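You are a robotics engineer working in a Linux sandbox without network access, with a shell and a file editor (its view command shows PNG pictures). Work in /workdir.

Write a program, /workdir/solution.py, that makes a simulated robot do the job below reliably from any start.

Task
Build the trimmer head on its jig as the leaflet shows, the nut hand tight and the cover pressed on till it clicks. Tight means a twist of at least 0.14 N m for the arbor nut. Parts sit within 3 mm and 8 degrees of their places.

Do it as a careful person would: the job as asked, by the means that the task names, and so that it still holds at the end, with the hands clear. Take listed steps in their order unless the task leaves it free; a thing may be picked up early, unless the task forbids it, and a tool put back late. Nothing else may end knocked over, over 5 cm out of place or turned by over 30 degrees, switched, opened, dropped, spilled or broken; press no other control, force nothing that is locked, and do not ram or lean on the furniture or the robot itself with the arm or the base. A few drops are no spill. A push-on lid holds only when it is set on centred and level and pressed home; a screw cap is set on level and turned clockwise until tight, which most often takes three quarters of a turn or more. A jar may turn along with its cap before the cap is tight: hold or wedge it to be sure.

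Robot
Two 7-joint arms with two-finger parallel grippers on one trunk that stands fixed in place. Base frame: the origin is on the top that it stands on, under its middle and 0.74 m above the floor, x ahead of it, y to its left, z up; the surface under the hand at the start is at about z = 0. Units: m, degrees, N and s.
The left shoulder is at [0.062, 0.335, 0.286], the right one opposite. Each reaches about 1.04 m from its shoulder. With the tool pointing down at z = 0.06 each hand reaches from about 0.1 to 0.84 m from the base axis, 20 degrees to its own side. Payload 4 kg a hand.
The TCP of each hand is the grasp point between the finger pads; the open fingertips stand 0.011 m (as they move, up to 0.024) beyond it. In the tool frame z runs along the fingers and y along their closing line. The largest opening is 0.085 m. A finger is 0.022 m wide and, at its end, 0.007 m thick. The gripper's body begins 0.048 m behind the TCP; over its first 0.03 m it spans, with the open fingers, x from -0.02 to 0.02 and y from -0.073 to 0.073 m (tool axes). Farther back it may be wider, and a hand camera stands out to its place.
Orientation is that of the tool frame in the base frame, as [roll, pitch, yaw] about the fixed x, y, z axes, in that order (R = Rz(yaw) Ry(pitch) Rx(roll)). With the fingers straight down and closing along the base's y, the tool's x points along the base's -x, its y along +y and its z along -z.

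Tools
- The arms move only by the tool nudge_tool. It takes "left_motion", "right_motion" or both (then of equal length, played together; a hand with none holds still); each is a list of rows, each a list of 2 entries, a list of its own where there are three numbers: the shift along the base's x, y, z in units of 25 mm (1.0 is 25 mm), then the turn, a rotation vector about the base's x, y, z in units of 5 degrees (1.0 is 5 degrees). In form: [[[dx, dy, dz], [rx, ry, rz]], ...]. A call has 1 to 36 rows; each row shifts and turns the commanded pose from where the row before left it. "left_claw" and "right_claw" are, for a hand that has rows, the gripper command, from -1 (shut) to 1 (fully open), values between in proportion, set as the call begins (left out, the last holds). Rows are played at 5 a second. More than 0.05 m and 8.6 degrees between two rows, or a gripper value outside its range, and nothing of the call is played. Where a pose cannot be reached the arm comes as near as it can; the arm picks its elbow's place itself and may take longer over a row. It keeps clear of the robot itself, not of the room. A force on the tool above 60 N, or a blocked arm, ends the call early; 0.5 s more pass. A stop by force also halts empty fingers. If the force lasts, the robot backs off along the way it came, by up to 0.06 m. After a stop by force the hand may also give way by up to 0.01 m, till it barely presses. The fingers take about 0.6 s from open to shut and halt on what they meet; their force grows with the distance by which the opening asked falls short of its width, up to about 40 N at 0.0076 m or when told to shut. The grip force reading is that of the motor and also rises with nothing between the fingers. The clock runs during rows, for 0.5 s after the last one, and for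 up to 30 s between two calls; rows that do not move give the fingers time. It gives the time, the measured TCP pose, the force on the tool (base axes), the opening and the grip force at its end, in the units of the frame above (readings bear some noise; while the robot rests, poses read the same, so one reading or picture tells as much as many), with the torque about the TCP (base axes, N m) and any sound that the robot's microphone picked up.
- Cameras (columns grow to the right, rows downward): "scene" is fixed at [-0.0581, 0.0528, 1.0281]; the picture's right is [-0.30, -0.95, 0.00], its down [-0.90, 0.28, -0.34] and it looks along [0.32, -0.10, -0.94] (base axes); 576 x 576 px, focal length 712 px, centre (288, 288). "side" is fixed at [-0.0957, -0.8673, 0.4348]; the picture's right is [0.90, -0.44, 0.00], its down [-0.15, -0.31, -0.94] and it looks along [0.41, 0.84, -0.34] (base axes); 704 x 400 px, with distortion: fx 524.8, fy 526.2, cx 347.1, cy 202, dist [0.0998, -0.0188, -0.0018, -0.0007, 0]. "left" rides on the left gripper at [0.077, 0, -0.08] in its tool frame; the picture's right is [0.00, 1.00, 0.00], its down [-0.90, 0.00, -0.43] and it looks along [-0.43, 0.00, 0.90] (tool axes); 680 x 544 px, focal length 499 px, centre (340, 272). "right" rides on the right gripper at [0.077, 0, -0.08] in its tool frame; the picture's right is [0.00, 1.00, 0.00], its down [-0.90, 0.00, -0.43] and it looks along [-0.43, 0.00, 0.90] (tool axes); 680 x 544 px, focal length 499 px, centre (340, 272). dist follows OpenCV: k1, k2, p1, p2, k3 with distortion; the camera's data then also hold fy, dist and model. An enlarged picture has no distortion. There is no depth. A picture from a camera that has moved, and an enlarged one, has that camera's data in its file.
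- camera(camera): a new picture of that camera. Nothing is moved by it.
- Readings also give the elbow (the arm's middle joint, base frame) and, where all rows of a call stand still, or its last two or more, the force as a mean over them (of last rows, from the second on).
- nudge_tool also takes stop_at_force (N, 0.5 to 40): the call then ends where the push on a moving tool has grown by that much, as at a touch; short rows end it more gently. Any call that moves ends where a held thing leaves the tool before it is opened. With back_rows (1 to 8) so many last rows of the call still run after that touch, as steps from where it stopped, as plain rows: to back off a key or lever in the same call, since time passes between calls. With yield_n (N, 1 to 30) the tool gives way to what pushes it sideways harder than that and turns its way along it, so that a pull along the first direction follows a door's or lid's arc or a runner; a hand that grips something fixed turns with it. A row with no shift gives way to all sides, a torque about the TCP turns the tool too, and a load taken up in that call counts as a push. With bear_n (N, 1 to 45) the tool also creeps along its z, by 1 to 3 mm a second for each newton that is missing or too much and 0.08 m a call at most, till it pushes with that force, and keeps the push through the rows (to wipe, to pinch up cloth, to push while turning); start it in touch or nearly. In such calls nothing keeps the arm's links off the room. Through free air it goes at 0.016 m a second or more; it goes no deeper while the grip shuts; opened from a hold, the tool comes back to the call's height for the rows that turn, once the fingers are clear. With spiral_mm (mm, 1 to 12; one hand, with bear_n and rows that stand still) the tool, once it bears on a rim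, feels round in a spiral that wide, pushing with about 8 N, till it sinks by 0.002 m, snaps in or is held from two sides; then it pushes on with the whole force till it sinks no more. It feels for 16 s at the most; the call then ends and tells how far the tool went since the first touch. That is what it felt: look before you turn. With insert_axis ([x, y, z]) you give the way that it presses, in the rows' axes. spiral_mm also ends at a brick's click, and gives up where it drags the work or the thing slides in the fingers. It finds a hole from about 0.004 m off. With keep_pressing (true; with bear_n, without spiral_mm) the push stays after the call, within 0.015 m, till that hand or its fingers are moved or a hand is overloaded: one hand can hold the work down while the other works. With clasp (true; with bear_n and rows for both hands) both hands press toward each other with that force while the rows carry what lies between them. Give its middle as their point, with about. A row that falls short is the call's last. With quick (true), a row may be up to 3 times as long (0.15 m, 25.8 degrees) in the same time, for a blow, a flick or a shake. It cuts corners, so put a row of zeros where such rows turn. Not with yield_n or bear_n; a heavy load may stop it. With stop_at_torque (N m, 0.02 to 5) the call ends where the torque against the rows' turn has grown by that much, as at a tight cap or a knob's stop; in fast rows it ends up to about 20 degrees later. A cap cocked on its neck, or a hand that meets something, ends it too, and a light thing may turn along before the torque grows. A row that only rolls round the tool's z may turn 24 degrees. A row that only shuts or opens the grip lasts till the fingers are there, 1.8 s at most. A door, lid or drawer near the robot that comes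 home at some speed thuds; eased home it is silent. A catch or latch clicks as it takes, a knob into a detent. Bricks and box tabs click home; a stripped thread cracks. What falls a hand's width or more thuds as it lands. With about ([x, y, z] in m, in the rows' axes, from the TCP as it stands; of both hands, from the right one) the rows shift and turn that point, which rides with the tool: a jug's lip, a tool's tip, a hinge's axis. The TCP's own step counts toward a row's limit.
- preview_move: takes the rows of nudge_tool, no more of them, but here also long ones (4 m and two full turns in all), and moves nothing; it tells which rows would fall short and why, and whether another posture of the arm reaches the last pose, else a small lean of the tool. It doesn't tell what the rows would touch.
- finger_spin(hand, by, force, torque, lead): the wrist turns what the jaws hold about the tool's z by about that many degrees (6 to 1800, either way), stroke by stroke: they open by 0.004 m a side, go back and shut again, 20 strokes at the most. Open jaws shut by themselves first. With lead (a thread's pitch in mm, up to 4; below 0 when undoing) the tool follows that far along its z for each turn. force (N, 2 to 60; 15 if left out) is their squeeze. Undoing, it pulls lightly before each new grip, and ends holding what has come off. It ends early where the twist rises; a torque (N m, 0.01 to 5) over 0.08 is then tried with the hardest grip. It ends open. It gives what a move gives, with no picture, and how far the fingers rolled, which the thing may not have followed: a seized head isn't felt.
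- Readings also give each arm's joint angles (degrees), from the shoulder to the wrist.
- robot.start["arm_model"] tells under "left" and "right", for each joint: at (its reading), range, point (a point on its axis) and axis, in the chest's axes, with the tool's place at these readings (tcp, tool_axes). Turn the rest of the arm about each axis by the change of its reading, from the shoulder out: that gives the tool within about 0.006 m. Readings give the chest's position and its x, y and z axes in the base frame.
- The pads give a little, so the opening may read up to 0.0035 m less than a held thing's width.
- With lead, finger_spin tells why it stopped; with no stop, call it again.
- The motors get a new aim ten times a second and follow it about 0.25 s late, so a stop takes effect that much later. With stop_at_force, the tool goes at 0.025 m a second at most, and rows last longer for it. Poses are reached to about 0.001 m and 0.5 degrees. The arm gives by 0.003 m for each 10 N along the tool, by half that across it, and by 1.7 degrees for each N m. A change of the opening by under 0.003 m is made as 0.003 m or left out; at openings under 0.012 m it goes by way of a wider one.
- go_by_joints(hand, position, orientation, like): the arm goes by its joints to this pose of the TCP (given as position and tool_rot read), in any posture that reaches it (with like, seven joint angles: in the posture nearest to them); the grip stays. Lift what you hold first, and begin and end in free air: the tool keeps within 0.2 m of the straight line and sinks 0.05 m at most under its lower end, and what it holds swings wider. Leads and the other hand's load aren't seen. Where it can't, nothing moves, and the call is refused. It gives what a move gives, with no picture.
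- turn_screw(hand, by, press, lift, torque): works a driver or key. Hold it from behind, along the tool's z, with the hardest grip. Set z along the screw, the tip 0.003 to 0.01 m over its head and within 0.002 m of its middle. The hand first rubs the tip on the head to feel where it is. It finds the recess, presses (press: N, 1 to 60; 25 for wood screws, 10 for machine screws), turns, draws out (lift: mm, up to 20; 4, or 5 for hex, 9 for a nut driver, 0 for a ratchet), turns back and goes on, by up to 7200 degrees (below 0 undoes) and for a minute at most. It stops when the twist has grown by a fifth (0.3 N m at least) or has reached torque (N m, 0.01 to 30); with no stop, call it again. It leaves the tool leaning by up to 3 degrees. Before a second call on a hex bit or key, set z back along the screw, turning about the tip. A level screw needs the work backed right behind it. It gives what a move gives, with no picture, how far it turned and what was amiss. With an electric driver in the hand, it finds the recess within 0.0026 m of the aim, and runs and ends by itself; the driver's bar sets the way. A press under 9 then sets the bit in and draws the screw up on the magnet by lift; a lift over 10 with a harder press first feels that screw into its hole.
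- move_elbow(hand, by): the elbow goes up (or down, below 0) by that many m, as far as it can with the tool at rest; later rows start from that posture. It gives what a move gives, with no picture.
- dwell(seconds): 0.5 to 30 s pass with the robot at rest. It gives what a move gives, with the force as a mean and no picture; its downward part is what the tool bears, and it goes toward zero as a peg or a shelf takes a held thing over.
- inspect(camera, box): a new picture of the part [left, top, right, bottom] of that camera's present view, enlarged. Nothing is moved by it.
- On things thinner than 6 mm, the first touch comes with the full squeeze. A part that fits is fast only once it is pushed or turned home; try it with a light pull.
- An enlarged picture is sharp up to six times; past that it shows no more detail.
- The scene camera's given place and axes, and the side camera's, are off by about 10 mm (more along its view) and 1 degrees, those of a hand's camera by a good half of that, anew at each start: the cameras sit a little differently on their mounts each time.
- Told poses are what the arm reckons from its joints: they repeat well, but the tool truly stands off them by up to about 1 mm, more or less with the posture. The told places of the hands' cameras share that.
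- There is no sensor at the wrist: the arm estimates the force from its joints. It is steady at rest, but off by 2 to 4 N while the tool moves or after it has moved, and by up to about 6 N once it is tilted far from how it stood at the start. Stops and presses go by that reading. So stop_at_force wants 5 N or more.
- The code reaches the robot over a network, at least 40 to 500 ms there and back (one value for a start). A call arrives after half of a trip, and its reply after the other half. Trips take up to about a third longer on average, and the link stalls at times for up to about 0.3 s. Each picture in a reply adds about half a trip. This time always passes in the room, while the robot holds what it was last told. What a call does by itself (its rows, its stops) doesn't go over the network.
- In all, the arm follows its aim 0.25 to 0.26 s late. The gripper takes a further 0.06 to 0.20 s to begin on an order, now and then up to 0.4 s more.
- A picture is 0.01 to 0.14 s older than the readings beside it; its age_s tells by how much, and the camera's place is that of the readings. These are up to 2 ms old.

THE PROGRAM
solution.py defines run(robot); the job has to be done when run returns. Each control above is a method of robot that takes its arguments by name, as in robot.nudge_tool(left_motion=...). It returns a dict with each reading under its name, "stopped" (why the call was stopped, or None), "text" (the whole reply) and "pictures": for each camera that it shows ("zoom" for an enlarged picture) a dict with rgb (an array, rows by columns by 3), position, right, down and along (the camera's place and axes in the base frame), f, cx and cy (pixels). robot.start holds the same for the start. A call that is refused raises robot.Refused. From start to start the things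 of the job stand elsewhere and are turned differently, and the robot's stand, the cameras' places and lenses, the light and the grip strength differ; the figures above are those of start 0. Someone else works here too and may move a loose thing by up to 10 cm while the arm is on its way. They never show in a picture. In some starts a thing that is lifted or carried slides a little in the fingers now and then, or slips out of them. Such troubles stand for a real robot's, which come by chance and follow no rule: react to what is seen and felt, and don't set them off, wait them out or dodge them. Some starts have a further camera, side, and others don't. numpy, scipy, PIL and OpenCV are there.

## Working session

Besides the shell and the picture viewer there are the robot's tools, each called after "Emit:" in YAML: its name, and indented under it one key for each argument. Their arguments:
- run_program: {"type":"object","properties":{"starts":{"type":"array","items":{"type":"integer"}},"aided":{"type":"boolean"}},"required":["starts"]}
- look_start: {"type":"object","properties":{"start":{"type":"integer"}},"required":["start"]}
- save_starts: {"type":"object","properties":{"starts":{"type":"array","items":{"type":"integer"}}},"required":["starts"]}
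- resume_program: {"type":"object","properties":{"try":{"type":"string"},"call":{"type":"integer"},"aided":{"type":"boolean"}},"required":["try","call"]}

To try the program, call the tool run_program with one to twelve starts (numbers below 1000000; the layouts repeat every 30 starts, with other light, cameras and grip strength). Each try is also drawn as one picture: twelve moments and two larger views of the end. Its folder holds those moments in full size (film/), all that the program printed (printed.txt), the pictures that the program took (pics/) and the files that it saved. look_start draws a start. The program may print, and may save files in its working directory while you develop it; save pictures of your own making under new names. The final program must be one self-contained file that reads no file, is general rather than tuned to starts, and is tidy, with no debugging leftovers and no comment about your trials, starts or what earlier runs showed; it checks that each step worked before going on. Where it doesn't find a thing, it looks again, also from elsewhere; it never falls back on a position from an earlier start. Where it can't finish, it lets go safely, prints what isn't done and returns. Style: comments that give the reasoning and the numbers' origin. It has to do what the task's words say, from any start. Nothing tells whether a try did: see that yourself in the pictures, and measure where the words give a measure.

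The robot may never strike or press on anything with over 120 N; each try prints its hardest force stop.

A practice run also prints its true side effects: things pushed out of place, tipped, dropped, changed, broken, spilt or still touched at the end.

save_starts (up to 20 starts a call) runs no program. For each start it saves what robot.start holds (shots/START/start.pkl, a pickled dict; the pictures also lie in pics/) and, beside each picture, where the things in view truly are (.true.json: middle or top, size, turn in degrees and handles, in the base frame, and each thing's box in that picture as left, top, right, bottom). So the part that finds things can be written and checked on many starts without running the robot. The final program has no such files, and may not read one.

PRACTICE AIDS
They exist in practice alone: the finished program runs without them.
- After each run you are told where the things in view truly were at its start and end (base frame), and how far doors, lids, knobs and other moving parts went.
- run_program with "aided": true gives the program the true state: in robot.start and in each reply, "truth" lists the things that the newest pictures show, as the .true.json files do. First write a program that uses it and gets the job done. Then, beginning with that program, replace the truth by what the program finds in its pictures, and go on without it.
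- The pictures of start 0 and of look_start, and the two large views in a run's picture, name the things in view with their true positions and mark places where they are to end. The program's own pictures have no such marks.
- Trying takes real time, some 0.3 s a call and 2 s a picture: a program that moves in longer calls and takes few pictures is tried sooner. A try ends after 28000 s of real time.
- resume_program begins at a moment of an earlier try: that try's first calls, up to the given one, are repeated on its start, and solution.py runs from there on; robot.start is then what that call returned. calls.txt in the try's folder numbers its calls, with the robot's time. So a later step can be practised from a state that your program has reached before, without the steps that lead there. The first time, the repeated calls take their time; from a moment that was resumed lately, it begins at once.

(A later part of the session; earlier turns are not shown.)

```bash
cd /workdir && cat src/40_find.py
```

```text
# ---------------------------------------------------------------------------
# Finding: colour tells where to try a shape.
# ---------------------------------------------------------------------------

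def tints(view):
    """Log lightness, redness and yellowness, counted from those of the tan table top in the
    same picture, which cancels exposure and colour cast."""
    smooth = cv2.GaussianBlur(view.rgb, (0, 0), 0.8).astype(np.float32)
    r, g, b = np.log(smooth + 8).transpose(2, 0, 1)
    planes = np.array([(r + g + b) / 3, r - g, g - b])
    table = (planes[0] > 3.9) & (abs(planes[1] - 0.14) < 0.12) & (abs(planes[2] - 0.31) < 0.11)
    usual = np.median(planes[:, table], axis=1) if table.mean() > 0.05 else (4.6, 0.14, 0.3)
    return planes - np.array(usual, np.float32)[:, None, None]


def sample(view, image, points):
    return cv2.remap(image.astype(np.float32), view.project(points).astype(np.float32), None,
                     cv2.INTER_LINEAR)


def changes(before, view, level):
    """Where a view differs from one taken before at nearly the same pose. Shadows and glints
    cancel out; so do shifts of 2 pixels, and the grain."""
    pixels = np.dstack(np.meshgrid(*map(np.arange, view.rgb.shape[1::-1])))
    then, now = (np.log(cv2.GaussianBlur(image.astype(np.float32), (0, 0), 1.5) + 25) for image
                 in (sample(before, before.rgb, view.on_level(pixels, level)), view.rgb))
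    near = np.ones((5, 5))
    change = beyond(now - np.median(now - then), cv2.erode(then, near), cv2.dilate(then, near))
    return np.clip(5 * change.max(2) - 0.3, 0, 1)


def blots(view, mask, radius, level):
    """Points on a level where the mask shows a round blot of this radius, the best first."""
    x, y = np.meshgrid(np.arange(-200, 1100, 2.0), np.arange(-800, 800, 2.0))   # the arms' reach
    grid = np.dstack([x, y, np.full_like(x, level)])
    size = int(0.75 * radius + 6)
    distance = 2 * np.hypot(*np.mgrid[-size:size + 1, -size:size + 1])
    disc, ring = distance <= radius, (distance > radius + 6) & (distance <= 2 * size)
    score = cv2.filter2D(sample(view, mask, grid), -1, disc / disc.sum() - ring / ring.sum())
    peaks = np.flatnonzero((score >= cv2.dilate(score, np.ones((size, size)))) & (score > 0.15))
    return grid.reshape(-1, 3)[peaks[np.argsort(-score.flat[peaks])[:150]]]


def resting(shape, axes, place):
    """The pose with these axes in which the shape rests on the table, its middle over place."""
    x, y = np.asarray(place) - (axes @ shape.middle)[:2]
    return frame((x, y, -np.min(shape.hull @ axes[2])), axes)


def spins(kind, pose, step=6):
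    """A pose in all the turns about its own axis that look different. The spring is handled as
    if round, but its wire shifts by half a millimetre for 30 degrees."""
    yaws = np.arange(0, 360, 5 * step) if kind is SPRING else np.arange(0, kind.period or 1, step)
    return [pose @ upright(0, 0, 0, yaw) for yaw in yaws]


def best_fit(view, shape, poses, span, spread, keep=3):
    """The best pose within span mm of any of these, and its support."""
    step = max(span / 12, 0.4)
    fits = [refine([view], shape, pose, spread, 2 * step)
            for pose in sweep(view, shape, poses, span, step, keep=keep)]
    return max(fits, key=lambda fit: view.merit(shape, fit[0]), default=(poses[0], 0.0))


def at_rest(view, kind, pose):
    """How far a part at rest may be from a guess. On its foot it can only slide and turn, but a
    camera's height over it is off by about a hundredth of their distance. Any other guess stems
    from several views, which tell its height better than one."""
    if not on_its_foot(pose):
        return [3, 3, 0, 2, 2, 5]
    return [3, 3, norm((view.pose - pose)[:3, 3]) / 100, 0, 0, 10 if kind.period else 0]


def find_jig(view):
    """The whole plate has to show: a mere corner may belong to its picture on the leaflet."""
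    for point in blots(view, blue(*tints(view)), 68, 10)[:3]:
        poses = [upright(*point[:2], 0, yaw) for yaw in range(0, 360, 6)]
        pose, support = best_fit(view, JIG, poses, 24, [5, 5, 3, 0, 0, 4], keep=8)
        if support > 0.45 and view.shows(apply(pose, PLATE)).all():     # fine edges are lost
            return raised(pose, -pose[2, 3])
    return None


def find_leaflet(view, jig):
    """The leaflet faces the jig's front from somewhere behind it. Its printed frames look
    like its edges, so the fit must also be filled with paper."""
    poses = [jig @ upright(240, 0, 0, yaw) for yaw in range(-24, 25, 3)]
    paper = white(*tints(view))
    board = [[on_leaflet(across, up) for across in range(-205, 206, 10)]
             for up in range(5, 300, 10)]
    fits = [refine([view], LEAFLET, pose, [9, 9, 0, 0, 0, 3], 6)
            for pose in sweep(view, LEAFLET, poses, 200, 4, keep=12)]
    return max(fits, key=lambda fit: fit[1] + 2 * sample(view, paper, apply(fit[0], board)).mean(),
               default=(poses[8], 0))[0]


def identify(view, kind, guess):
    """How a part of this kind would rest close to a guess, and the support for that."""
    span, spread = max(10, kind.shape.radius / 2), at_rest(view, kind, guess)
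    if not on_its_foot(guess):
        return best_fit(view, kind.shape, [guess], 6, spread)
    pose, support = best_fit(view, kind.shape, spins(kind, guess), span, spread)
    if span > 15 and kind.period:       # so coarse a sweep finds the place but not the turn
        pose, support = best_fit(view, kind.shape, spins(kind, pose), 5, spread)
    return raised(pose, -pose[2, 3]), support * (abs(pose[2, 3]) < 3 + 2 * spread[2])


def find_tumbled(views, kind, point):
    """Fits of a part that may lie any way up near a point, the best first."""
    shape, spread, wide = kind.shape, [5, 5, 5, 10, 10, 10], 8 + 0.6 * kind.shape.radius
    fits = []

    def search(pair, poses, span, keep):
        """One view gives candidates, the other tells how far along the line of sight each is."""
        for view, other in (pair, pair[::-1]):
            for pose in sweep(view, shape, poses, span, span / 10, view.pose[:3, :2].T, keep):
                pose = refine([view], shape, pose, spread, span / 5)[0]
                sight = unit(apply(pose, shape.middle) - view.pose[:3, 3])
                pose = max((shifted(pose, by * sight) for by in np.linspace(-1.5, 1.5, 61) * span),
                           key=partial(other.merit, shape))
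                fits.append(refine(views, shape, pose, spread, span / 10))
        fits.sort(key=lambda fit: -sum(view.merit(shape, fit[0]) for view in views))

    def at_point(axes):
        return frame(point - axes @ shape.middle, axes)

    level = [at_point(turn([0, 0, yaw]) @ axes) for yaw in range(0, 360, 8)
             for axes in kind.rests[0][[0, 1, -2, -1]]]
    tilted = [pose for tilt in range(14, 99 if kind.two_ended else 180, 14)
              for side in np.arange(0, 360, 14 / np.sin(np.radians(tilt)))
              for pose in spins(kind, at_point(turn(tilt * toward(side))),
                                15 if kind.two_ended else 180)]
    bare = [view.without_known_edges() for view in views]   # a wide search would cling to those
    for pair, poses in ((views, level), (bare, level), (bare, tilted)):
        search(pair, poses, wide, 5)
    for pose, _ in fits[:3]:    # a rim or a few turns alone may have fitted, even upside down
        search(views, spins(kind, pose, 3), wide / 2, 3)
        search(views, spins(kind, flipped(kind, pose)), wide / 2, 1)
    return fits


def find_hold(view, kind, hold):
    """The pose of a held part in a view within the tool's frame, and its support. Between the
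    pads it can slide and swing about their closing line. One view hardly shows a move along the
    line of sight, so of fits that are about as good, the least changed one counts."""
    shape, spread = kind.shape, [0.7, 0.7, 1, 1, 3, 2 if kind.period else 0]
    swung = [varied(hold, np.array([0, 0, slid, 0, angle, 0]), shape.middle)
             for angle in range(-28, 29, 4) for slid in range(0, 13, 2)]
    fits = [refine([view], shape, guess, spread, 1.2)
            for guess in [hold, *sweep(view, shape, swung, 4, 0.5, keep=6)]]

    def merit(fit):
        shift = np.abs(apply(fit[0], shape.middle) - apply(hold, shape.middle))
        return (view.merit(shape, fit[0]) - shift @ [0.015, 0.015, 0.005]
                - 0.003 * norm(turn_between(hold, fit[0])))
    return max(fits, key=merit)


class Bench:
    """What is known to stand where."""

    def __init__(self, shoulders):
        self.robot_bulk = [(TRUNK_BULK, frame())]
        self.robot_bulk += [(ARM_BASE_BULK, upright(*shoulder[:2])) for shoulder in shoulders]
        self.jig = self.leaflet = None
        self.loose, self.fitted = [], []
        self.table = []     # places where something stood, so that there is table between them

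    def surroundings(self):
        if self.leaflet is None:
            return self.robot_bulk
        # A wall may stand anywhere behind the leaflet, the arms' bases and the parked hands.
        marks = [*apply(self.leaflet, LEAFLET_CORNERS), (630, 0, 0),
                 *(pose[:3, 3] + 70 * self.jig[:3, 0] for _, pose in self.robot_bulk)]
        wall = block(apply(inv(self.jig), marks)[:, 0].max() + 30, 2000, 2000, 0, 2000)
        return self.robot_bulk + [(LEAFLET_BULK, self.leaflet), ([wall], self.jig)]

    def fixtures(self):
        things = self.surroundings() + [(part.kind.bulk, part.pose) for part in self.fitted]
        if self.jig is not None:
            things += [(JIG_BULK, self.jig), *((BOLT_BULK, self.jig @ frame(at)) for at in BOLTS)]
        return things

    def obstacles(self, but=None):
        return self.fixtures() + [(part.kind.bulk, part.pose)
                                  for part in self.loose if part is not but]

    def still_to_fit(self, kind):
        return STEPS[len(self.fitted):].count(kind)

    def free_seats(self, kind):
        seats = [self.jig @ upright(0, y, z) for y, z in kind.seats]
        return [seat for seat in seats if not any(
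            part.kind is kind and apart(part.pose, seat) < 10 for part in self.fitted)]

    def in_sight(self, view, points):
        """Which points nothing hides; this also rules out the leaflet's pictures of parts."""
        return self.unhidden(view.pose[:3, 3], points) & view.shows(points)

    def unhidden(self, eye, points):
        rays = (eye - points) * np.minimum(1, 400 / norm(eye - points, axis=1))[:, None]
        on_rays = points[:, None] + np.linspace(0, 1, 100)[:, None] * rays[:, None]
        return clearance(self.fixtures(), on_rays, 0) > 1

    def screens(self, but=None):
        things = [(part.kind.shape, part.pose) for part in self.fitted if part is not but]
        return things if but is JIG else things + [(JIG, self.jig)]

    def sighting(self, view, guess, expected):
        """Try a guess at a part; gives by how much its support suffices, and the part. Half
        hidden things can mimic others, so what isn't expected there is looked at closely."""
        kind, half = guess.kind, 1.5 * guess.kind.shape.radius + 10
        if view.pixels_per_mm(middle_of(guess)) < 1:
            # From so far a hint will do: a hand looks again before it grips.
            pose, support = identify(view.closer(middle_of(guess), half), kind, guess.pose)
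            return support - kind.proof + 0.08, Part(kind, pose)
        pose, support = identify(view, kind, guess.pose)
        if kind.proof - 0.12 < support < (kind.proof if expected else np.inf):
            pose, support = identify(view.closer(apply(pose, kind.shape.middle), half), kind, pose)
        return support - kind.proof - (0 if expected else 0.12), Part(kind, pose)

    def scan(self, view, target=None):
        """Note the loose parts in a view, and give them. Each is sought as it was last seen,
        then upright wherever its colour shows."""
        view.screens += self.screens()
        found = []

        def missing(kind):
            return self.still_to_fit(kind) - sum(part.kind is kind for part in found)

        def vacant(point):
            return all(norm(middle_of(part) - point) > part.kind.shape.radius + 3 for part in found)

        def accept(sightings, expected):
            for surplus, part in sorted(sightings, key=lambda sighting: -sighting[0]):
                if surplus > 0 and missing(part.kind) and (expected or vacant(middle_of(part))):
                    found.append(part)

        # What has tumbled is known from close looks, which a glance in passing can't improve.
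        found += [part for part in self.loose if not on_its_foot(part.pose) and part is not target]
        accept([self.sighting(view, part, expected=True) for part in self.loose if part is target
                or part not in found and self.in_sight(view, middle_of(part)[None])], expected=True)
        planes, sightings = tints(view), []
        for kind in filter(missing, dict.fromkeys(STEPS)):
            shape, wanted = kind.shape, missing(kind)
            points = blots(view, kind.colour(*planes), shape.radius, shape.height / 2)
            points = filter(vacant, points[self.in_sight(view, points + shape.middle)])
            for x, y, _ in itertools.islice(points, wanted + 3):
                if clearance(self.fixtures(), np.array([[x, y, 5]]), 0) > 2:
                    sightings.append(self.sighting(view, Part(kind, upright(x, y)), expected=False))
                    wanted -= sightings[-1][0] > 0.2
                if not wanted:
                    break
        accept(sightings, expected=False)
        self.note(found)
        return found

    def unexplained(self, view, kind):
        """Where a kind's colour shows, less the known things that could pass for it."""
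        mask = kind.colour(*tints(view)).astype(np.float32)
        alike = [apply(part.pose, part.kind.shape.hull) for part in self.loose + self.fitted
                 if kind.colour in (part.kind.colour, steel)]
        alike += [apply(self.jig, at) + rectangle(-7, 7, 7, 0) for at in BOLTS]
        if kind.colour is steel:    # the label, the arbor and the plate's sides look grey too
            top, foot = rectangle(-62, 62, 62, 10), rectangle(-68, 68, 68, 0)
            faces = [[top[i - 1], top[i], foot[i], foot[i - 1]] for i in range(4)]
            arbor = np.vstack([arc(21, 10, 12)[0], arc(19, 67, 12)[0]])
            alike += [apply(self.jig, points) for points in (LABEL, arbor, *faces)]
        for points in alike:
            cv2.fillConvexPoly(mask, cv2.convexHull(view.project(points).astype(np.int32)), 0)
        return mask

    def traces(self, view, kind, before=None):
        """Places, on the table or on anything, where a part of this kind may lie: where the head
        differs from a view taken before, or without one, where the part's colour shows. Far from
        the work there may be other things, so only what can roll is sought there."""
        if before:
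            points = blots(view, changes(before, view, 60), kind.shape.radius, 60)
            points = points[norm((points - self.jig[:3, 3])[:, :2], axis=1) < 75]
        else:
            points = blots(view, self.unexplained(view, kind), kind.shape.radius, 10)
        for point in points:
            back = unit(view.pose[:3, 3] - point)
            ray = point + np.arange(400, -140, -2.0)[:, None] * back
            hit = np.argmax(clearance([TABLE, *self.obstacles()], ray[:, None], 0) <= 0)
            if (point[0] > 0 and clearance(self.surroundings(), ray[:hit + 1], 0) > 0
                    and view.unscreened(ray[hit] + 40 * back + rectangle(-8, 8, 8, 0)).all()
                    and self.off_table(point) < (100 if kind.period else 300)):
                yield ray[hit] + back * kind.shape.height / 3

    def off_table(self, point):
        """How far a point is outside of the part of the table that is known to be there."""
        outline = cv2.convexHull(np.array(self.table, np.float32)[:, :2].copy())
        return -cv2.pointPolygonTest(outline, (float(point[0]), float(point[1])), True)

    def could_rest(self, part):
        """It neither floats, nor is sunk into something, nor is its twin seen again."""
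        things, hull = [TABLE, *self.obstacles()], apply(part.pose, part.kind.shape.hull)
        around = hull[:, None, None] + 4 * np.vstack([np.eye(3), -np.eye(3)])[:, None]
        sunk = np.mean(~clearance(things, around, 0).any(1))
        return (clearance(things, hull, 0) < 6 and sunk < 0.03
                and all(norm(middle_of(part) - middle_of(other)) > 6
                        for other in self.loose + self.fitted if other.kind is part.kind))

    def note(self, found):
        """New sightings replace the nearest earlier ones of their kind."""
        earlier = self.loose
        for part in found:
            same = [other for other in earlier if other.kind is part.kind]
            count = len(same) + sum(other.kind is part.kind for other in found)
            if same:
                nearest = min(same, key=lambda other: apart(other.pose, part.pose))
                if count > self.still_to_fit(part.kind) or apart(nearest.pose, part.pose) < 25:
                    earlier.remove(nearest)
        self.loose = earlier + found
```

```bash
cd /workdir && cat src/50_arm.py src/60_plan.py
```

```text
# ---------------------------------------------------------------------------
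# One arm with its gripper and camera.
# ---------------------------------------------------------------------------

OPEN = 85.0
WRIST = 309.5                       # from the TCP back to the wrist joint (arm_model)
UPPER_ARM, FOREARM = 421.0, 314.0   # arm_model
ELBOW_OUT = 15.0                    # beyond the shoulder; its rim is then flush with the arm's foot
STRAIGHT = (0, 0, 0, 90, 0, 90, 0)  # the upper arm upright, the rolling joints at their middles
DOWN = np.diag([1.0, -1.0, -1.0])


class Setback(Exception):
    """A step didn't work; the text says what was seen or felt."""


def tool_pose(point, heading, lean=0.0):
    """Fingers down, the camera on the side of heading; lean tips the fingers toward it."""
    return frame(point, turn([0, 0, heading]) @ turn([0, -lean, 0]) @ DOWN)


def backed(pose, by):
    return shifted(pose, -by * pose[:3, 2])


def wrist_of(pose):
    return pose[:3, 3] - WRIST * pose[:3, 2]


def swing_and_heading(pose):
    """A tool pose as a heading and then a swing (rotation vector) off the vertical."""
    swing = unit(np.cross([0, 0, -1.0], pose[:3, 2])) * (180 - tilt_of(pose))
    return swing, bearing(turn(-swing) @ pose[:3, 0])


class Arm:
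    def __init__(self, robot, name):
        self.robot, self.name = robot, name
        start = robot.start
        self.model = start["arm_model"][name]
        self.pivots = 1000 * np.add([*self.model["point"], self.model["tcp"]],
                                    start["chest position"])
        self.shoulder = self.pivots[1]
        self.side = np.sign(self.shoulder[1])
        self.trail = []                 # poses that it has travelled through
        self.heard = ""                 # sounds since this was last emptied
        self.take(start)
        self.mount = inv(self.pose) @ View(start["pictures"][name]).told
        self.correction = np.eye(4)
        # For all that is known yet, a wall stands right beside it, unless the elbow is there.
        self.by_wall = self.linkage(self.joints)[0] < 3 * ELBOW_OUT

    def take(self, reply):
        def reading(key):
            return np.array(reply[f"{self.name}_{key}"], float)

        self.reply = reply
        self.pose = frame(1000 * reading("position"),
                          Rotation.from_euler("xyz", reading("tool_rot"), True).as_matrix())
        self.opening = 1000 * reading("grip_width")
        self.force, self.joints = reading("contact_force"), reading("joint angles")
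        self.heard += str(reply.get("heard") or "")

    def strain(self, pose):
        """How awkward a tool pose is: 0 if easy, 10 to 30 near a limit, inf if out of reach."""
        wrist = wrist_of(pose)
        span, twist = norm(wrist - self.shoulder), abs(self.twist(pose))
        if not 252 < span < 724 or twist > 160:     # the elbow bends by 2 to 145 degrees
            return np.inf
        along = (wrist - self.shoulder) / span
        foot = (span ** 2 + UPPER_ARM ** 2 - FOREARM ** 2) / (2 * span)
        elbow = (self.shoulder + foot * along
                 + np.sqrt(UPPER_ARM ** 2 - foot ** 2) * unit([0, 0, 1] - along[2] * along))
        if unit(wrist - elbow) @ pose[:3, 2] < np.cos(np.radians(112)):     # the wrist: by 117
            return np.inf
        from_other_arm = norm((wrist - self.shoulder * [1, -1, 1])[:2])
        return (beyond(span, 340, 670) / 4 + beyond(from_other_arm, 240, np.inf) / 4
                + beyond(twist, 0, 100) / 6 + twist / 100)

    def outward(self, pose):
        """The heading at which the last joint is near the middle of its range."""
        return bearing(wrist_of(pose) - self.shoulder)

    def twist(self, pose):
        return wrap(swing_and_heading(pose)[1] - self.outward(pose))

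    def route(self, poses, step=45.0, angle=8.0):
        """The way from the tool through these poses, cut into rows. The hand turns the way
        round that keeps the last joint off its ends."""
        way = [self.pose]
        for goal in poses:
            start = way[-1]
            (swing0, heading0), (swing1, _) = swing_and_heading(start), swing_and_heading(goal)
            spin = (self.twist(goal) - self.twist(start)
                    + wrap(self.outward(goal) - self.outward(start)))
            shift = goal[:3, 3] - start[:3, 3]
            count = 1 + int(max(norm(shift) / step, (abs(spin) + norm(swing1 - swing0)) / angle))
            for share in np.arange(1, count + 1) / count:
                axes = (turn(swing0 + share * (swing1 - swing0))
                        @ turn([0, 0, heading0 + share * spin]) @ DOWN)
                way.append(frame(start[:3, 3] + share * shift, axes))
        return way

    def rows(self, way):
        return {f"{self.name}_motion": [[((b[:3, 3] - a[:3, 3]) / 25).tolist(),
                                         (turn_between(a, b) / 5).tolist()]
                                        for a, b in zip(way, way[1:])]}

    def can_follow(self, poses):
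        step = 60.0
        while len(way := self.route(poses, step, step / 3)) > 37:
            step *= 1.3
        try:
            return "fall short" not in self.robot.preview_move(**self.rows(way))["text"]
        except self.robot.Refused:
            return False

    def play(self, way, **options):
        """Play a way, 36 rows a call. True if it was neither stopped nor out of reach."""
        for first in range(0, len(way) - 1, 36):
            leg = way[first:first + 37]
            self.take(self.robot.nudge_tool(**self.rows(leg), **options))
            if "left the tool" in (self.reply["stopped"] or ""):
                raise Setback(f"the part has slipped from the {self.name} hand")
            if self.reply["stopped"] or "out of reach" in self.reply["text"]:
                return False
        return True

    def follow(self, way, **options):
        if not self.play(way, **options):
            why = self.reply["stopped"] or "out of reach"
            raise Setback(f"the {self.name} arm didn't get there: {why}")

    def move(self, *poses, step=45.0):
        self.follow(self.route(poses, step))

    def settle(self, pose, within):
        """Aims are taken in whole millimetres, so go again where the first comes out badly."""
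        for _ in range(3):
            if (np.abs(pose[:3, 3] - self.pose[:3, 3]).max() > within
                    or norm(turn_between(pose, self.pose)) > 0.7):
                self.move(pose, step=10)

    def feel(self, pose, force, step):
        """Go toward a pose in short rows; True if something stopped the tool on the way."""
        return not self.play(self.route([pose], step), stop_at_force=force)

    def stay(self, rows, **options):
        return self.play([self.pose] * (rows + 1), **options)

    def cruise(self, *poses, step=45.0, **options):
        """A long move through free air. Beside a wall it pauses before the elbow swings out."""
        way = self.route(poses, step)
        while count := len(way) - 1:
            if self.by_wall and self.rows_off_wall(way) < count:
                self.tuck_elbow()
                count = max(self.rows_off_wall(way), 1)
            self.follow(way[:count + 1], **options)
            way = way[count:]

    def linkage(self, joints):
        """At these angles: how far the elbow stands out sideways, and how a degree of each joint
        shifts and turns the tool (6 x 7)."""
        link, points, axes = frame(), [], []
        for pivot, axis, angle in zip(self.pivots, self.model["axis"], joints - self.model["at"]):
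            points.append(apply(link, pivot))
            axes.append(link[:3, :3] @ axis)
            link = varied(link, np.append([0, 0, 0], angle * axes[-1]), pivot)
        shifts = np.radians(np.cross(axes, apply(link, self.pivots[-1]) - points))
        return self.side * (points[3] - self.shoulder)[1], np.hstack([shifts, axes]).T

    def rows_off_wall(self, way):
        """For how many rows of a way the elbow keeps in. The arm follows with the least change of
        its joints, which tells the elbow's place to about 5 mm."""
        joints = self.joints
        for count, (a, b) in enumerate(zip(way, way[1:])):
            quarter = np.append((b - a)[:3, 3], turn_between(a, b)) / 4
            for _ in range(4):
                joints = joints + np.linalg.pinv(self.linkage(joints)[1]) @ quarter
            if self.linkage(joints)[0] > ELBOW_OUT:
                return count
        return len(way) - 1

    def take_posture(self, joints, pose):
        with suppress(self.robot.Refused):
            self.take(self.robot.go_by_joints(
                hand=self.name, position=(pose[:3, 3] / 1000).tolist(),
                orientation=Rotation.from_matrix(pose[:3, :3]).as_euler("xyz", True).tolist(),
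                like=list(map(float, joints))))

    def tuck_elbow(self):
        """Swing the elbow inward by 20 degrees of joint travel, over which the tool barely strays."""
        joints = self.joints
        for _ in range(20):
            idle = np.linalg.svd(self.linkage(joints)[1])[2][-1]    # this leaves the tool at rest
            joints = min(joints + idle, joints - idle, key=lambda angles: self.linkage(angles)[0])
        self.take_posture(joints, self.pose)

    def unwind(self):
        """Leave a posture with a rolling joint turned about, in which it soon meets its end.
        With the upper arm upright, that takes no sweep of the elbow or the hand."""
        if np.abs(self.joints[::2]).max() > 70:
            here = self.pose
            self.cruise(tool_pose(self.shoulder + [FOREARM, 0, UPPER_ARM - WRIST], 0))
            self.take_posture(STRAIGHT, self.pose)
            self.cruise(here)

    def claw(self, opening):
        return {f"{self.name}_claw": float(np.clip(2 * opening / OPEN - 1, -1, 1))}

    def set_jaws(self, opening):
        self.stay(4, **self.claw(opening))      # up to 0.6 s to begin and 0.6 s to travel

    def view_of(self, picture):
        view = View(picture, self.correction, partial(self.robot.inspect, camera=self.name))
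        view.pose = self.pose @ self.mount @ self.correction
        view.screens = [(fingers_shape(self.opening), self.pose)]
        return view

    def look(self):
        return self.view_of(self.robot.camera(camera=self.name)["pictures"][self.name])

    def look_at(self, point, half):
        """An enlargement of +-half mm around a point. To aim it takes the lens's data only."""
        return self.view_of(self.robot.start["pictures"][self.name]).closer(point, half)


# ---------------------------------------------------------------------------
# Planning grasps and ways.
# ---------------------------------------------------------------------------

STAND_OFF = 90.0    # from this far back along the fingers the camera sees a part's neighbours
MOST_LEAN = 64.0    # beyond this the palm comes near the table
LEAST_ROOM = 0.9    # for the fingers; the arm finds its aim to about that


@dataclass
class Grasp:
    cost: float
    arm: Arm
    part: Part
    grip: Grip
    opening: float
    hold: np.ndarray    # the part's pose in the tool's frame
    fits: bool          # it can be fitted as it is held

    def tool_for(self, pose):
        return pose @ inv(self.hold)

    @property
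    def tool(self):
        return self.tool_for(self.part.pose)

    def is_like(self, tool):
        return norm((self.tool - tool)[:3, 3]) < 20 and norm(turn_between(self.tool, tool)) < 35


def turns_left(kind, axes, centres, radii):
    """For each rest of a kind, the turns still needed once it is set down so, with a fraction
    added for awkwardness; 9 if the hand (axes and balls in the part's frame) can't do that.
    The fingers may meet the table first: a part stays as it is when let go 3 mm above it."""
    ups, turns = kind.rests[0][:, 2], kind.rests[1]
    fall = np.min(kind.shape.hull @ ups.T, 0) - np.min(centres @ ups.T - radii[:, None], axis=-2)
    steep = -ups @ axes[:, 2] > np.cos(np.radians(MOST_LEAN))
    return np.where(steep & (fall < 3), turns + abs(ups @ axes[:, 1]) / 5 + fall.clip(0) / 60, 9)


def from_below(hold):
    """The part's top points away from the hand, so that the other hand can take it over."""
    return hold[2, 2] > 0.9


def best_bite(part, grip, heading, lean, others):
    """How deep, how far off their middle and how wide open the pads best take a part from
    one direction: (cost, the tool's pose in the part's frame, opening, fits)."""
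    axes, height = tool_pose((0, 0, 0), heading, lean)[:3, :3], grip.high - grip.low
    depth, shift = (a.ravel() for a in np.meshgrid(
        height / 2 - np.arange(min(height // 2 - 9, 0), height), np.arange(-12, 13, 3)))
    face = np.array([aside * toward(heading) + [0, 0, up]
                     for aside in np.linspace(-grip.breadth, grip.breadth, 5)
                     for up in np.linspace(-0.48 * height, 0.48 * height, 20)]) @ axes
    # The outermost 2 mm of a pad count only in part, since the aim may be off by that.
    inside = np.minimum(11.5 - abs(face[:, 0] - shift[:, None]), depth[:, None] - face[:, 2])
    covered = height * np.clip(inside / 2, 0, 1).mean(1)
    depth, shift, covered = (a[covered >= grip.least] for a in (depth, shift, covered))
    origins = apply(grip.place, [0, 0, grip.low + height / 2] + grip.offset * axes[:, 1]
                    + np.outer(depth - finger_tip(grip.width), axes[:, 2])
                    + np.outer(shift, axes[:, 0]))
    axes = grip.place[:3, :3] @ axes
    x, y, z = np.moveaxis((part.kind.shape.hull - origins[:, None]) @ axes, -1, 0)
    in_line = (abs(x) < 12) & (z < finger_tip(grip.width) + 1)     # nothing there may be wider
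    fits, bites = (grip.fits and lean == 0) & (shift == 0) & (depth <= height / 2), []
    for gap in (8, 4, 2) if len(origins) else ():
        opening = min(grip.width + 2 * gap, OPEN)
        centres, radii = hand_balls(opening, grip.width)
        local = origins[:, None] + centres @ axes.T
        world = apply(part.pose, local)
        free = clearance([TABLE, (part.kind.bulk, part.pose), *others], world, radii) > LEAST_ROOM
        for narrower in np.arange(grip.width, opening, 6):      # nothing else comes between
            shut, _ = hand_balls(narrower, grip.width)
            free &= clearance(others, apply(part.pose, origins[:, None] + shut @ axes.T), radii) > 0
        free &= ~np.any(in_line & between(abs(y), grip.width / 2 + 1.5, opening / 2 + 9), axis=1)
        room = clearance(others, world + [0, 0, 5], radii)      # beside the fingers, not below
        turns = turns_left(part.kind, axes, local, 1.3 * radii).min(1)      # with room to spare
        if from_below(axes):
            turns = 0.5
        cost = (2 * beyond(covered, min(height, 12), 99) + beyond(depth, 8, 99) / 2 + abs(shift) / 2
                + 32 / gap + 4 * beyond(room, 7, np.inf) + np.where(fits, 0, 100 + 100 * turns))
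        if free.any():
            i = np.where(free, cost, np.inf).argmin()
            bites.append((cost[i], frame(origins[i], axes), opening, fits[i]))
    return min(bites, key=lambda bite: bite[0], default=None)


def grasps(bench, arms, part, grips, to_fit):
    """The ways to take a part that are in reach and touch nothing else: either those in which
    it can be fitted, or the others."""
    others, found = bench.obstacles(but=part), []
    for grip, lean in itertools.product(grips, [0] if to_fit else [*ALL_ROUND, 7, -7]):
        for heading in grip.headings:
            direction = part.pose @ grip.place @ tool_pose((0, 0, 0), heading, lean)
            tilt, slope = 180 - tilt_of(direction), abs(direction[2, 1])
            bite = tilt < MOST_LEAN and slope < 0.75 and best_bite(part, grip, heading, lean, others)
            if not bite or bite[3] != to_fit:
                continue
            cost, tool, opening, _ = bite
            if room_to_take(bench.obstacles(), part.pose @ tool, opening, grip.width) < LEAST_ROOM:
                continue
            eye = (part.pose @ tool @ arms[0].mount)[:3, 3]
            cost += tilt / 3 + 40 * slope + 15 * (not bench.unhidden(eye, middle_of(part)[None]))
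            for arm in arms:
                strain = max(arm.strain(backed(part.pose @ tool, by)) for by in (0, STAND_OFF))
                if np.isfinite(strain):
                    found.append(Grasp(cost + strain, arm, part, grip, opening, inv(tool), to_fit))
    return found


def grasps_by_rank(bench, arms, parts):
    """First the grasps to fit one of the parts, then those to move it, then mere pinches."""
    for pinch, to_fit in ((False, True), (False, False), (True, False)):
        yield [grasp for part in parts for grasp
               in grasps(bench, arms, part, pinches(part) if pinch else part.kind.grips, to_fit)]


def room_to_take(others, tool, opening, width):
    """The least room that the open hand has on its way in."""
    way_in = [backed(tool, by) for by in np.arange(0, STAND_OFF + 1, 5)]
    return room_along(others, way_in, hand_balls(opening, width)).min()


def carried_over(bench, grasp, seen):
    """The same grasp for a new sighting of its part, if that has hardly moved."""
    old = grasp.part
    pose = turned_like(seen.kind, seen.pose, old.pose)
    shift, spin = middle_of(seen) - middle_of(old), turn_between(old.pose, pose)
    before, now = (room_to_take(bench.obstacles(but=seen), grasp.tool_for(place), grasp.opening,
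                                grasp.grip.width) for place in (old.pose, pose))
    if norm(shift) > 12 or norm(spin) > 12 or now < min(5, before - 1.5) or before == 0:
        return None
    return replace(grasp, part=seen, hold=grasp.hold @ inv(pose) @ seen.pose)


def load_balls(grasp):
    """The hand's balls together with the outline of the part that it holds."""
    centres, radii = hand_balls(grasp.grip.width, grasp.grip.width)
    hull = apply(grasp.hold, grasp.part.kind.shape.hull)
    return np.vstack([centres, hull]), np.append(radii, np.zeros(len(hull)))


def room_along(things, poses, balls):
    return clearance(things, np.array([apply(pose, balls[0]) for pose in poses]), balls[1])


def at_height(pose, z):
    return raised(pose, max(0.0, z - pose[2, 3]))


def clear_ways(bench, arm, goal, balls, low_first=False):
    """Ways to a pose on which the balls pass everything by 12 mm, the lowest first: the less
    a part is lifted, the less harm is done if it slips."""
    things, start = bench.obstacles() + [TABLE], arm.pose
    rooms, ways = room_along(things, [start, goal], balls), []
    if rooms[1] < 3:
        return
    if low_first:
        back = unit((start[:3, 3] - goal[:3, 3]) * [1, 1, 0])
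        for short in range(50, int(min(apart(start, goal), 220)), 25):
            beside = shifted(goal, short * back)
            ways.append([raised(beside, start[2, 3] - goal[2, 3]), beside, goal])
    else:
        ways.append([goal])
    top = max(start[2, 3], goal[2, 3])
    for z in sorted([top, top + 40, 220, 330]):     # over the trunk, over the leaflet
        if min(start[2, 3], goal[2, 3]) <= z <= max(top, 330):
            ways.append([at_height(start, z), at_height(goal, z), goal])
    ways.append([backed(start, 70), backed(goal, 30), goal])
    for z in (160, 330):    # by way of the open room before the trunk
        via = tool_pose((380, 0, z), arm.outward(upright(380, 0)))
        ways.append([at_height(start, z), via, at_height(goal, z), goal])
        ways.append([via, goal])
    for way in ways:
        poses = arm.route(way, step=15)
        # Near and above the ends there is only as much room as the ends have.
        margins = [min(12, *(room - 1 + apart(pose, end) / 10
                             for room, end in zip(rooms, (start, goal)))) for pose in poses]
        if np.all(room_along(things, poses, balls) >= margins):
            yield way


def parking_spots(bench, grasp):
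    """Poses on open table in which the held part can be set down, as near to upright as the
    grasp allows, and is easy to take again; the best first."""
    kind, arm, tool = grasp.part.kind, grasp.arm, inv(grasp.hold)
    centres, radii = balls = hand_balls(grasp.grip.width + 10, grasp.grip.width)
    turns = turns_left(kind, tool[:3, :3], apply(tool, centres), radii - 2)     # the arm gives
    axes = kind.rests[0][turns.argmin()]
    (x0, y0, _), (x1, y1, _) = np.min(bench.table, 0), np.max(bench.table, 0)
    things, spots = bench.obstacles(), []
    for x, y in itertools.product(np.arange(x0, x1, 30.0), np.arange(y0, y1, 30.0)):
        room = clearance(things, np.array([[x, y, 10], [x, y, 60]]), kind.shape.radius)
        strain = arm.strain(tool_pose((x, y, 40), arm.outward(upright(x, y))))
        if (room < 15 or strain > 15 or bench.off_table((x, y)) > 0
                or apart(upright(x, y), grasp.part.pose) < 50):
            continue
        for yaw in range(0, 360, 30):
            pose = resting(kind.shape, turn([0, 0, yaw]) @ axes, (x, y))
            tool = grasp.tool_for(pose)
            cost = (2 * strain + beyond(room, 60, np.inf) + apart(tool, arm.pose) / 20
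                    + max(arm.strain(tool), arm.strain(backed(tool, STAND_OFF)))
                    + norm(turn_between(arm.pose, tool)) / 15)
            if np.isfinite(cost):
                spots.append((cost, pose))
    # The next grasp has to be an easy one that leaves a turn less to do, at 100 for each.
    left = round(turns.min())
    for _, pose in sorted(spots, key=lambda spot: spot[0])[:200]:
        way_out = [backed(grasp.tool_for(pose), by) for by in (0, 30, 60)]
        if room_along(things, way_out, balls).min() > 12 and any(
                again.cost < (100 * left + 75 if left else 30)
                for again in grasps(bench, [arm], placed(kind, pose), kind.grips, not left)):
            yield pose
```

```bash
cd /workdir && sed -n 1,280p src/70_job.py
```

```text
# ---------------------------------------------------------------------------
# The job.
# ---------------------------------------------------------------------------

TOUCH = 6.0         # N; the force reading is off by up to 4 N while the arm moves
THREAD = 7.3        # the nut drops over the stud to this far above its seat
PITCH = 1.25        # M10 fine thread
LIFT = 45.0         # enough to pass over any loose part, seen or not
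TIGHT = 0.25        # N m; the 0.14 asked for, and 0.1 for the error of the arm's estimate


class Job:
    def __init__(self, robot):
        self.robot = robot
        self.arms = [Arm(robot, "left"), Arm(robot, "right")]
        self.bench = Bench([arm.shoulder for arm in self.arms])
        self.scene_correction = np.eye(4)
        self.arm = None         # the one that is at work; the other is parked
        self.held = None        # the Grasp of what it holds
        self.lost_at = []       # where the part that is due went missing, if it did
        self.before = []        # arm, pose and view of the look into the head before this step
        self.misses = []        # tool poses of grasps that have failed since the last good one

    # Moving about

    def park(self, arm, drawn_in=False):
        """Ahead of its own shoulder and higher than the leaflet, or farther in if a wall is near.
        Where no way leads there, the arm first goes back along the way that it came."""
        x, y, z = arm.shoulder
        pose = tool_pose((x + 240, 0.95 * y, z + 220) if drawn_in
                         else (x + 440, (0.7 if arm.by_wall else 0.95) * y, z + 155), 0)
        if norm(arm.pose[:3, 3] - pose[:3, 3]) < 10:
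            return
        if self.bench.leaflet is None:      # by the joints, as they may start in any posture
            arm.move(at_height(arm.pose, 340))
            arm.take_posture(STRAIGHT, pose)
            arm.cruise(at_height(pose, 340), pose)
        elif not self.travel(arm, pose) and not any(
                self.travel(arm, stage) and self.travel(arm, pose) for stage in arm.trail[:-9:-1]):
            raise Setback(f"the {arm.name} arm has no clear way back")
        arm.unwind()

    def switch_to(self, arm):
        for other in self.arms:
            if other is not arm:
                self.park(other)
        self.arm = arm

    def travel(self, arm, goal, then=(), low_first=False, **options):
        """Go to a pose by a clear way, provided that the arm can follow on through then."""
        balls = load_balls(self.held) if self.held else hand_balls(arm.opening, 0)
        for way in clear_ways(self.bench, arm, goal, balls, low_first):
            if arm.can_follow([*way, *then]):
                arm.trail += [arm.pose, *way[:-1]]
                arm.cruise(*way, step=25 if self.held else 45, **options)
                return True
        return False

    # Looking

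    def scene_views(self):
        """Two views, as the arms hide other places when drawn in. That comes first if the camera
        hangs ahead of the robot."""
        ahead = self.robot.start["pictures"]["scene"]["position"][0] > 0.2
        for drawn_in in (ahead, not ahead):
            for arm in sorted(self.arms, key=lambda arm: arm is not self.arm):
                self.park(arm, drawn_in)
            yield View(self.robot.camera(camera="scene")["pictures"]["scene"],
                       self.scene_correction, partial(self.robot.inspect, camera="scene"))

    def circle(self, point, distance, spacing=25):
        """Aim a hand camera at a point from one side after another, spacing degrees apart and the
        easiest and clearest first. Yields the arm each time."""
        about = point + np.array(rectangle(-6, 6, 6, 0))

        def effort(option):
            arm, pose = option
            eye = (pose @ arm.mount)[:3, 3]
            in_sight, aslant = self.bench.unhidden(eye, about).mean(), norm(unit(eye - point)[:2])
            return arm.strain(pose) - 40 * in_sight + 20 * aslant - 10 * (arm is self.arm)

        sides = []
        for arm, pose in sorted(((arm, backed(tool_pose(point, heading, lean), distance))
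                                 for arm in self.arms for heading in range(0, 360, 30)
                                 for lean in (20, 0, -20)), key=effort):
            side = unit((pose @ arm.mount)[:3, 3] - point)
            room = room_along(self.bench.obstacles(), [pose], hand_balls(OPEN, 0)).min()
            if (room > 12 and np.isfinite(arm.strain(pose))
                    and all(side @ other < np.cos(np.radians(spacing)) for other in sides)):
                self.switch_to(arm)
                if self.travel(arm, pose, **arm.claw(OPEN)):
                    sides.append(side)
                    yield arm

    def views_of(self, points, distance, count=1):
        for point in points:
            for arm in itertools.islice(self.circle(np.array(point, float), distance, 45), count):
                yield arm.look()

    def get_bearings(self):
        """Find jig, leaflet and parts, and bring all cameras into line on the jig."""
        bench = self.bench
        for scene in self.scene_views():
            if (in_scene := find_jig(scene)) is not None:
                break
        # That camera may be off by 50 mm, so it only tells where a hand looks first.
        places = [] if in_scene is None else [in_scene[:3, 3]]
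        places += itertools.product((350, 600), (0, 250, -250), [0])
        for jig in map(find_jig, self.views_of(places, 370)):
            if jig is not None:
                break
        else:
            raise Setback("the jig is nowhere to be seen")
        in_scene = jig if in_scene is None else in_scene
        from_jig = inv(in_scene) @ find_leaflet(scene, in_scene)
        bench.jig, bench.leaflet = jig, jig @ from_jig
        for arm in self.arms:
            arm.by_wall = arm.side * jig[1, 0] > 0.5    # the wall is behind the jig
        for arm in sorted(self.arms, key=lambda arm: arm is not self.arm):
            self.calibrate(arm)
        bench.leaflet = bench.jig @ from_jig
        self.scene_correction = inv(scene.told) @ shifted(scene.pose, (bench.jig - in_scene)[:3, 3])
        for view in self.scene_views():
            bench.scan(view)
            if len(bench.loose) == len(STEPS):
                break
        bench.table = [bench.jig[:3, 3], *apply(bench.leaflet, LEAFLET_CORNERS[:2]),
                       *(part.pose[:3, 3] for part in bench.loose)]

    def calibrate(self, arm):
        """See the jig from all sides, and solve for its pose together with the camera's true
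        place on the hand, which is told some 5 mm and 0.6 degrees off."""
        self.switch_to(arm)
        jig, sightings = self.bench.jig, []
        middle = jig[:3, 3] + [0, 0, 20]
        for heading, lean, distance in ((-120, 0, 120), (-40, 15, 110), (40, -15, 170),
                                        (120, 0, 120), (80, 10, 140), (0, 0, 160)):
            pose = backed(tool_pose(middle, arm.outward(jig) + heading, lean), distance)
            if len(sightings) < 4 and self.travel(arm, pose):
                view = arm.look_at(middle, 100)
                guesses = [varied(jig, np.array([0, 0, z, 0, 0, yaw]))
                           for z in (-6, 0, 6) for yaw in range(-6, 7, 2)]
                seen, support = best_fit(view, JIG, guesses, 40, [4, 4, 6, 1, 1, 3])
                if support > 0.55:
                    sightings.append((view, seen))
        if len(sightings) < 3:
            raise Setback(f"the {arm.name} camera doesn't make out the jig")

        marks = [*PLATE, (0, 0, 67)]
        spread = np.array([6, 6, 6, 1, 1, 1, 30, 30, 10])

        def unpack(x):
            return varied(np.eye(4), x[:6]), jig @ upright(x[6], x[7], 0, x[8])

        def misses(x):
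            correction, pose = unpack(x)
            return np.append([apply(view.told @ correction @ inv(view.pose) @ seen, marks)
                              - apply(pose, marks) for view, seen in sightings], 0.3 * x / spread)

        def arrange(x):
            correction, pose = unpack(rough + x)
            return [(view, view.told @ correction, JIG, pose) for view, _ in sightings]

        rough = least_squares(misses, np.zeros(9)).x
        arm.correction, self.bench.jig = unpack(rough + adjust(arrange, spread, 1.0))

    def close_up(self, point, half):
        view = self.arm.look_at(point, half)
        view.screens += self.bench.screens()
        return view

    def examine(self, kind, point):
        """The part of this kind that lies at a point, any way up; None if there is none. Of
        thousands of poses some fit two views by chance, so a further view has to bear it out."""
        shape = kind.shape
        views = (self.close_up(point, 1.6 * shape.radius + 14)
                 for _ in self.circle(point, 55 + 1.5 * shape.radius))
        pair = list(itertools.islice(views, 2))
        poses = [pose for pose, support in (find_tumbled(pair, kind, point) if pair[1:] else ())
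                 if support > kind.proof - 0.08 and self.bench.could_rest(placed(kind, pose))]
        for view in itertools.islice(views, 3 if poses else 0):
            pose = refine([*pair, view], shape, poses[0], [1, 1, 1, 3, 3, 3], 1)[0]
            if refine([view], shape, pose, [0.5, 0.5, 0.5, 0, 0, 0], 1)[1] > kind.proof + 0.08:
                return placed(kind, pose)
        return None

    def look_into_head(self):
        """Keep a view from straight above: against the black housing, a part that falls in
        shows by the change that it makes, not by its colour."""
        self.before = [(arm, arm.pose, arm.look()) for arm in
                       itertools.islice(self.circle(apply(self.bench.jig, (0, 0, 60)), 110), 1)]

    def search_views(self):
        """At the place of a loss, into the head, from the scene camera, all round the head, under
        which a part may lie, and all over the table. Each comes with its earlier twin or None."""
        for view in self.views_of(self.lost_at, 170, count=2):
            yield view, None
        for arm, pose, before in self.before if self.lost_at else ():
            self.switch_to(arm)
            if self.travel(arm, pose, **arm.claw(OPEN)):
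                yield arm.look(), before
        jig = self.bench.jig
        around = [(x, y, 0) for y in (0, 280, -280) for x in (-150, 60, -330)]
        for view in itertools.chain(self.scene_views(),
                                    self.views_of(apply(jig, [(0, 0, 30)]), 150, count=6),
                                    self.views_of(apply(jig, around), 220, count=2)):
            yield view, None

    def search(self, kind):
        """The loose parts of a kind, once none of them is missing."""
        bench, views, tried = self.bench, self.search_views(), []

        def missing():
            return sum(part.kind is kind for part in bench.loose) < bench.still_to_fit(kind)

        def is_new(point):
            if any(norm(point - other) < 10 for other in tried):
                return False
            tried.append(point)
            return True

        while missing():
            view, before = next(views, (None, None))
            if view is None:
                self.lost_at = self.lost_at or [bench.jig[:3, 3]]
                raise Setback(f"the {kind.name} is nowhere to be seen")
            for part in bench.scan(view):   # where it went missing, it may only seem to stand
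                point = middle_of(part)
                if part.kind is kind and is_new(point) and any(
                        norm((point - place)[:2]) < 25 for place in self.lost_at):
                    bench.loose.remove(part)
                    bench.loose.append(self.examine(kind, point) or part)
            # What hasn't been lost, only not seen yet, is at first expected to stand.
            for point in itertools.islice(bench.traces(view, kind, before), 3 * bool(self.lost_at)):
                if missing() and is_new(point):
                    bench.loose += filter(None, [self.examine(kind, point)])
        return [part for part in bench.loose if part.kind is kind]

    def lose_track(self, part):
        self.bench.loose.remove(part)
        self.lost_at = [middle_of(part)]

    # Taking

    def stand_off(self, parts):
        """Bring a hand in line with the best grasp of one of the parts, STAND_OFF short of it."""
        def effort(grasp):
            return grasp.cost + min(6, apart(grasp.tool, grasp.arm.pose) / 20
                                    + norm(turn_between(grasp.tool, grasp.arm.pose)) / 20)

        for options in grasps_by_rank(self.bench, self.arms, parts):
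            options = [grasp for grasp in options if not any(map(grasp.is_like, self.misses))]
            for _ in range(min(len(options), 20)):
                grasp = options.pop(int(np.argmin([effort(option) for option in options])))
                self.switch_to(grasp.arm)
                if self.travel(self.arm, backed(grasp.tool, STAND_OFF), then=[grasp.tool],
                               **self.arm.claw(grasp.opening)):
                    return grasp
                for other in options:   # what is much like it will hardly do better
                    other.cost += 15 * (other.arm is self.arm and other.is_like(grasp.tool))
        self.misses = []
        self.lose_track(parts[0])       # it may have been mistaken, so look again
        raise Setback(f"no hand can get at the {parts[0].kind.name}")

    def approach(self, kind):
        """Stand off a part of this kind until a look from there finds it where the grasp was
        planned for, as someone may have moved it or its neighbours."""
        for _ in range(8):
            parts = self.search(kind)
            # One that has tumbled comes first: it may lie in the way of its twin.
            grasp = self.stand_off([part for part in parts if not on_its_foot(part.pose)] or parts)
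            found = self.bench.scan(self.arm.look(), grasp.part)
            if grasp.part in self.bench.loose:      # not replaced by a new sighting
                self.lose_track(grasp.part)
            for seen in found:
                if seen.kind is kind and (moved := carried_over(self.bench, grasp, seen)):
                    return moved
        raise Setback(f"the {kind.name} is never where it was last seen")

    def take(self, kind):
```

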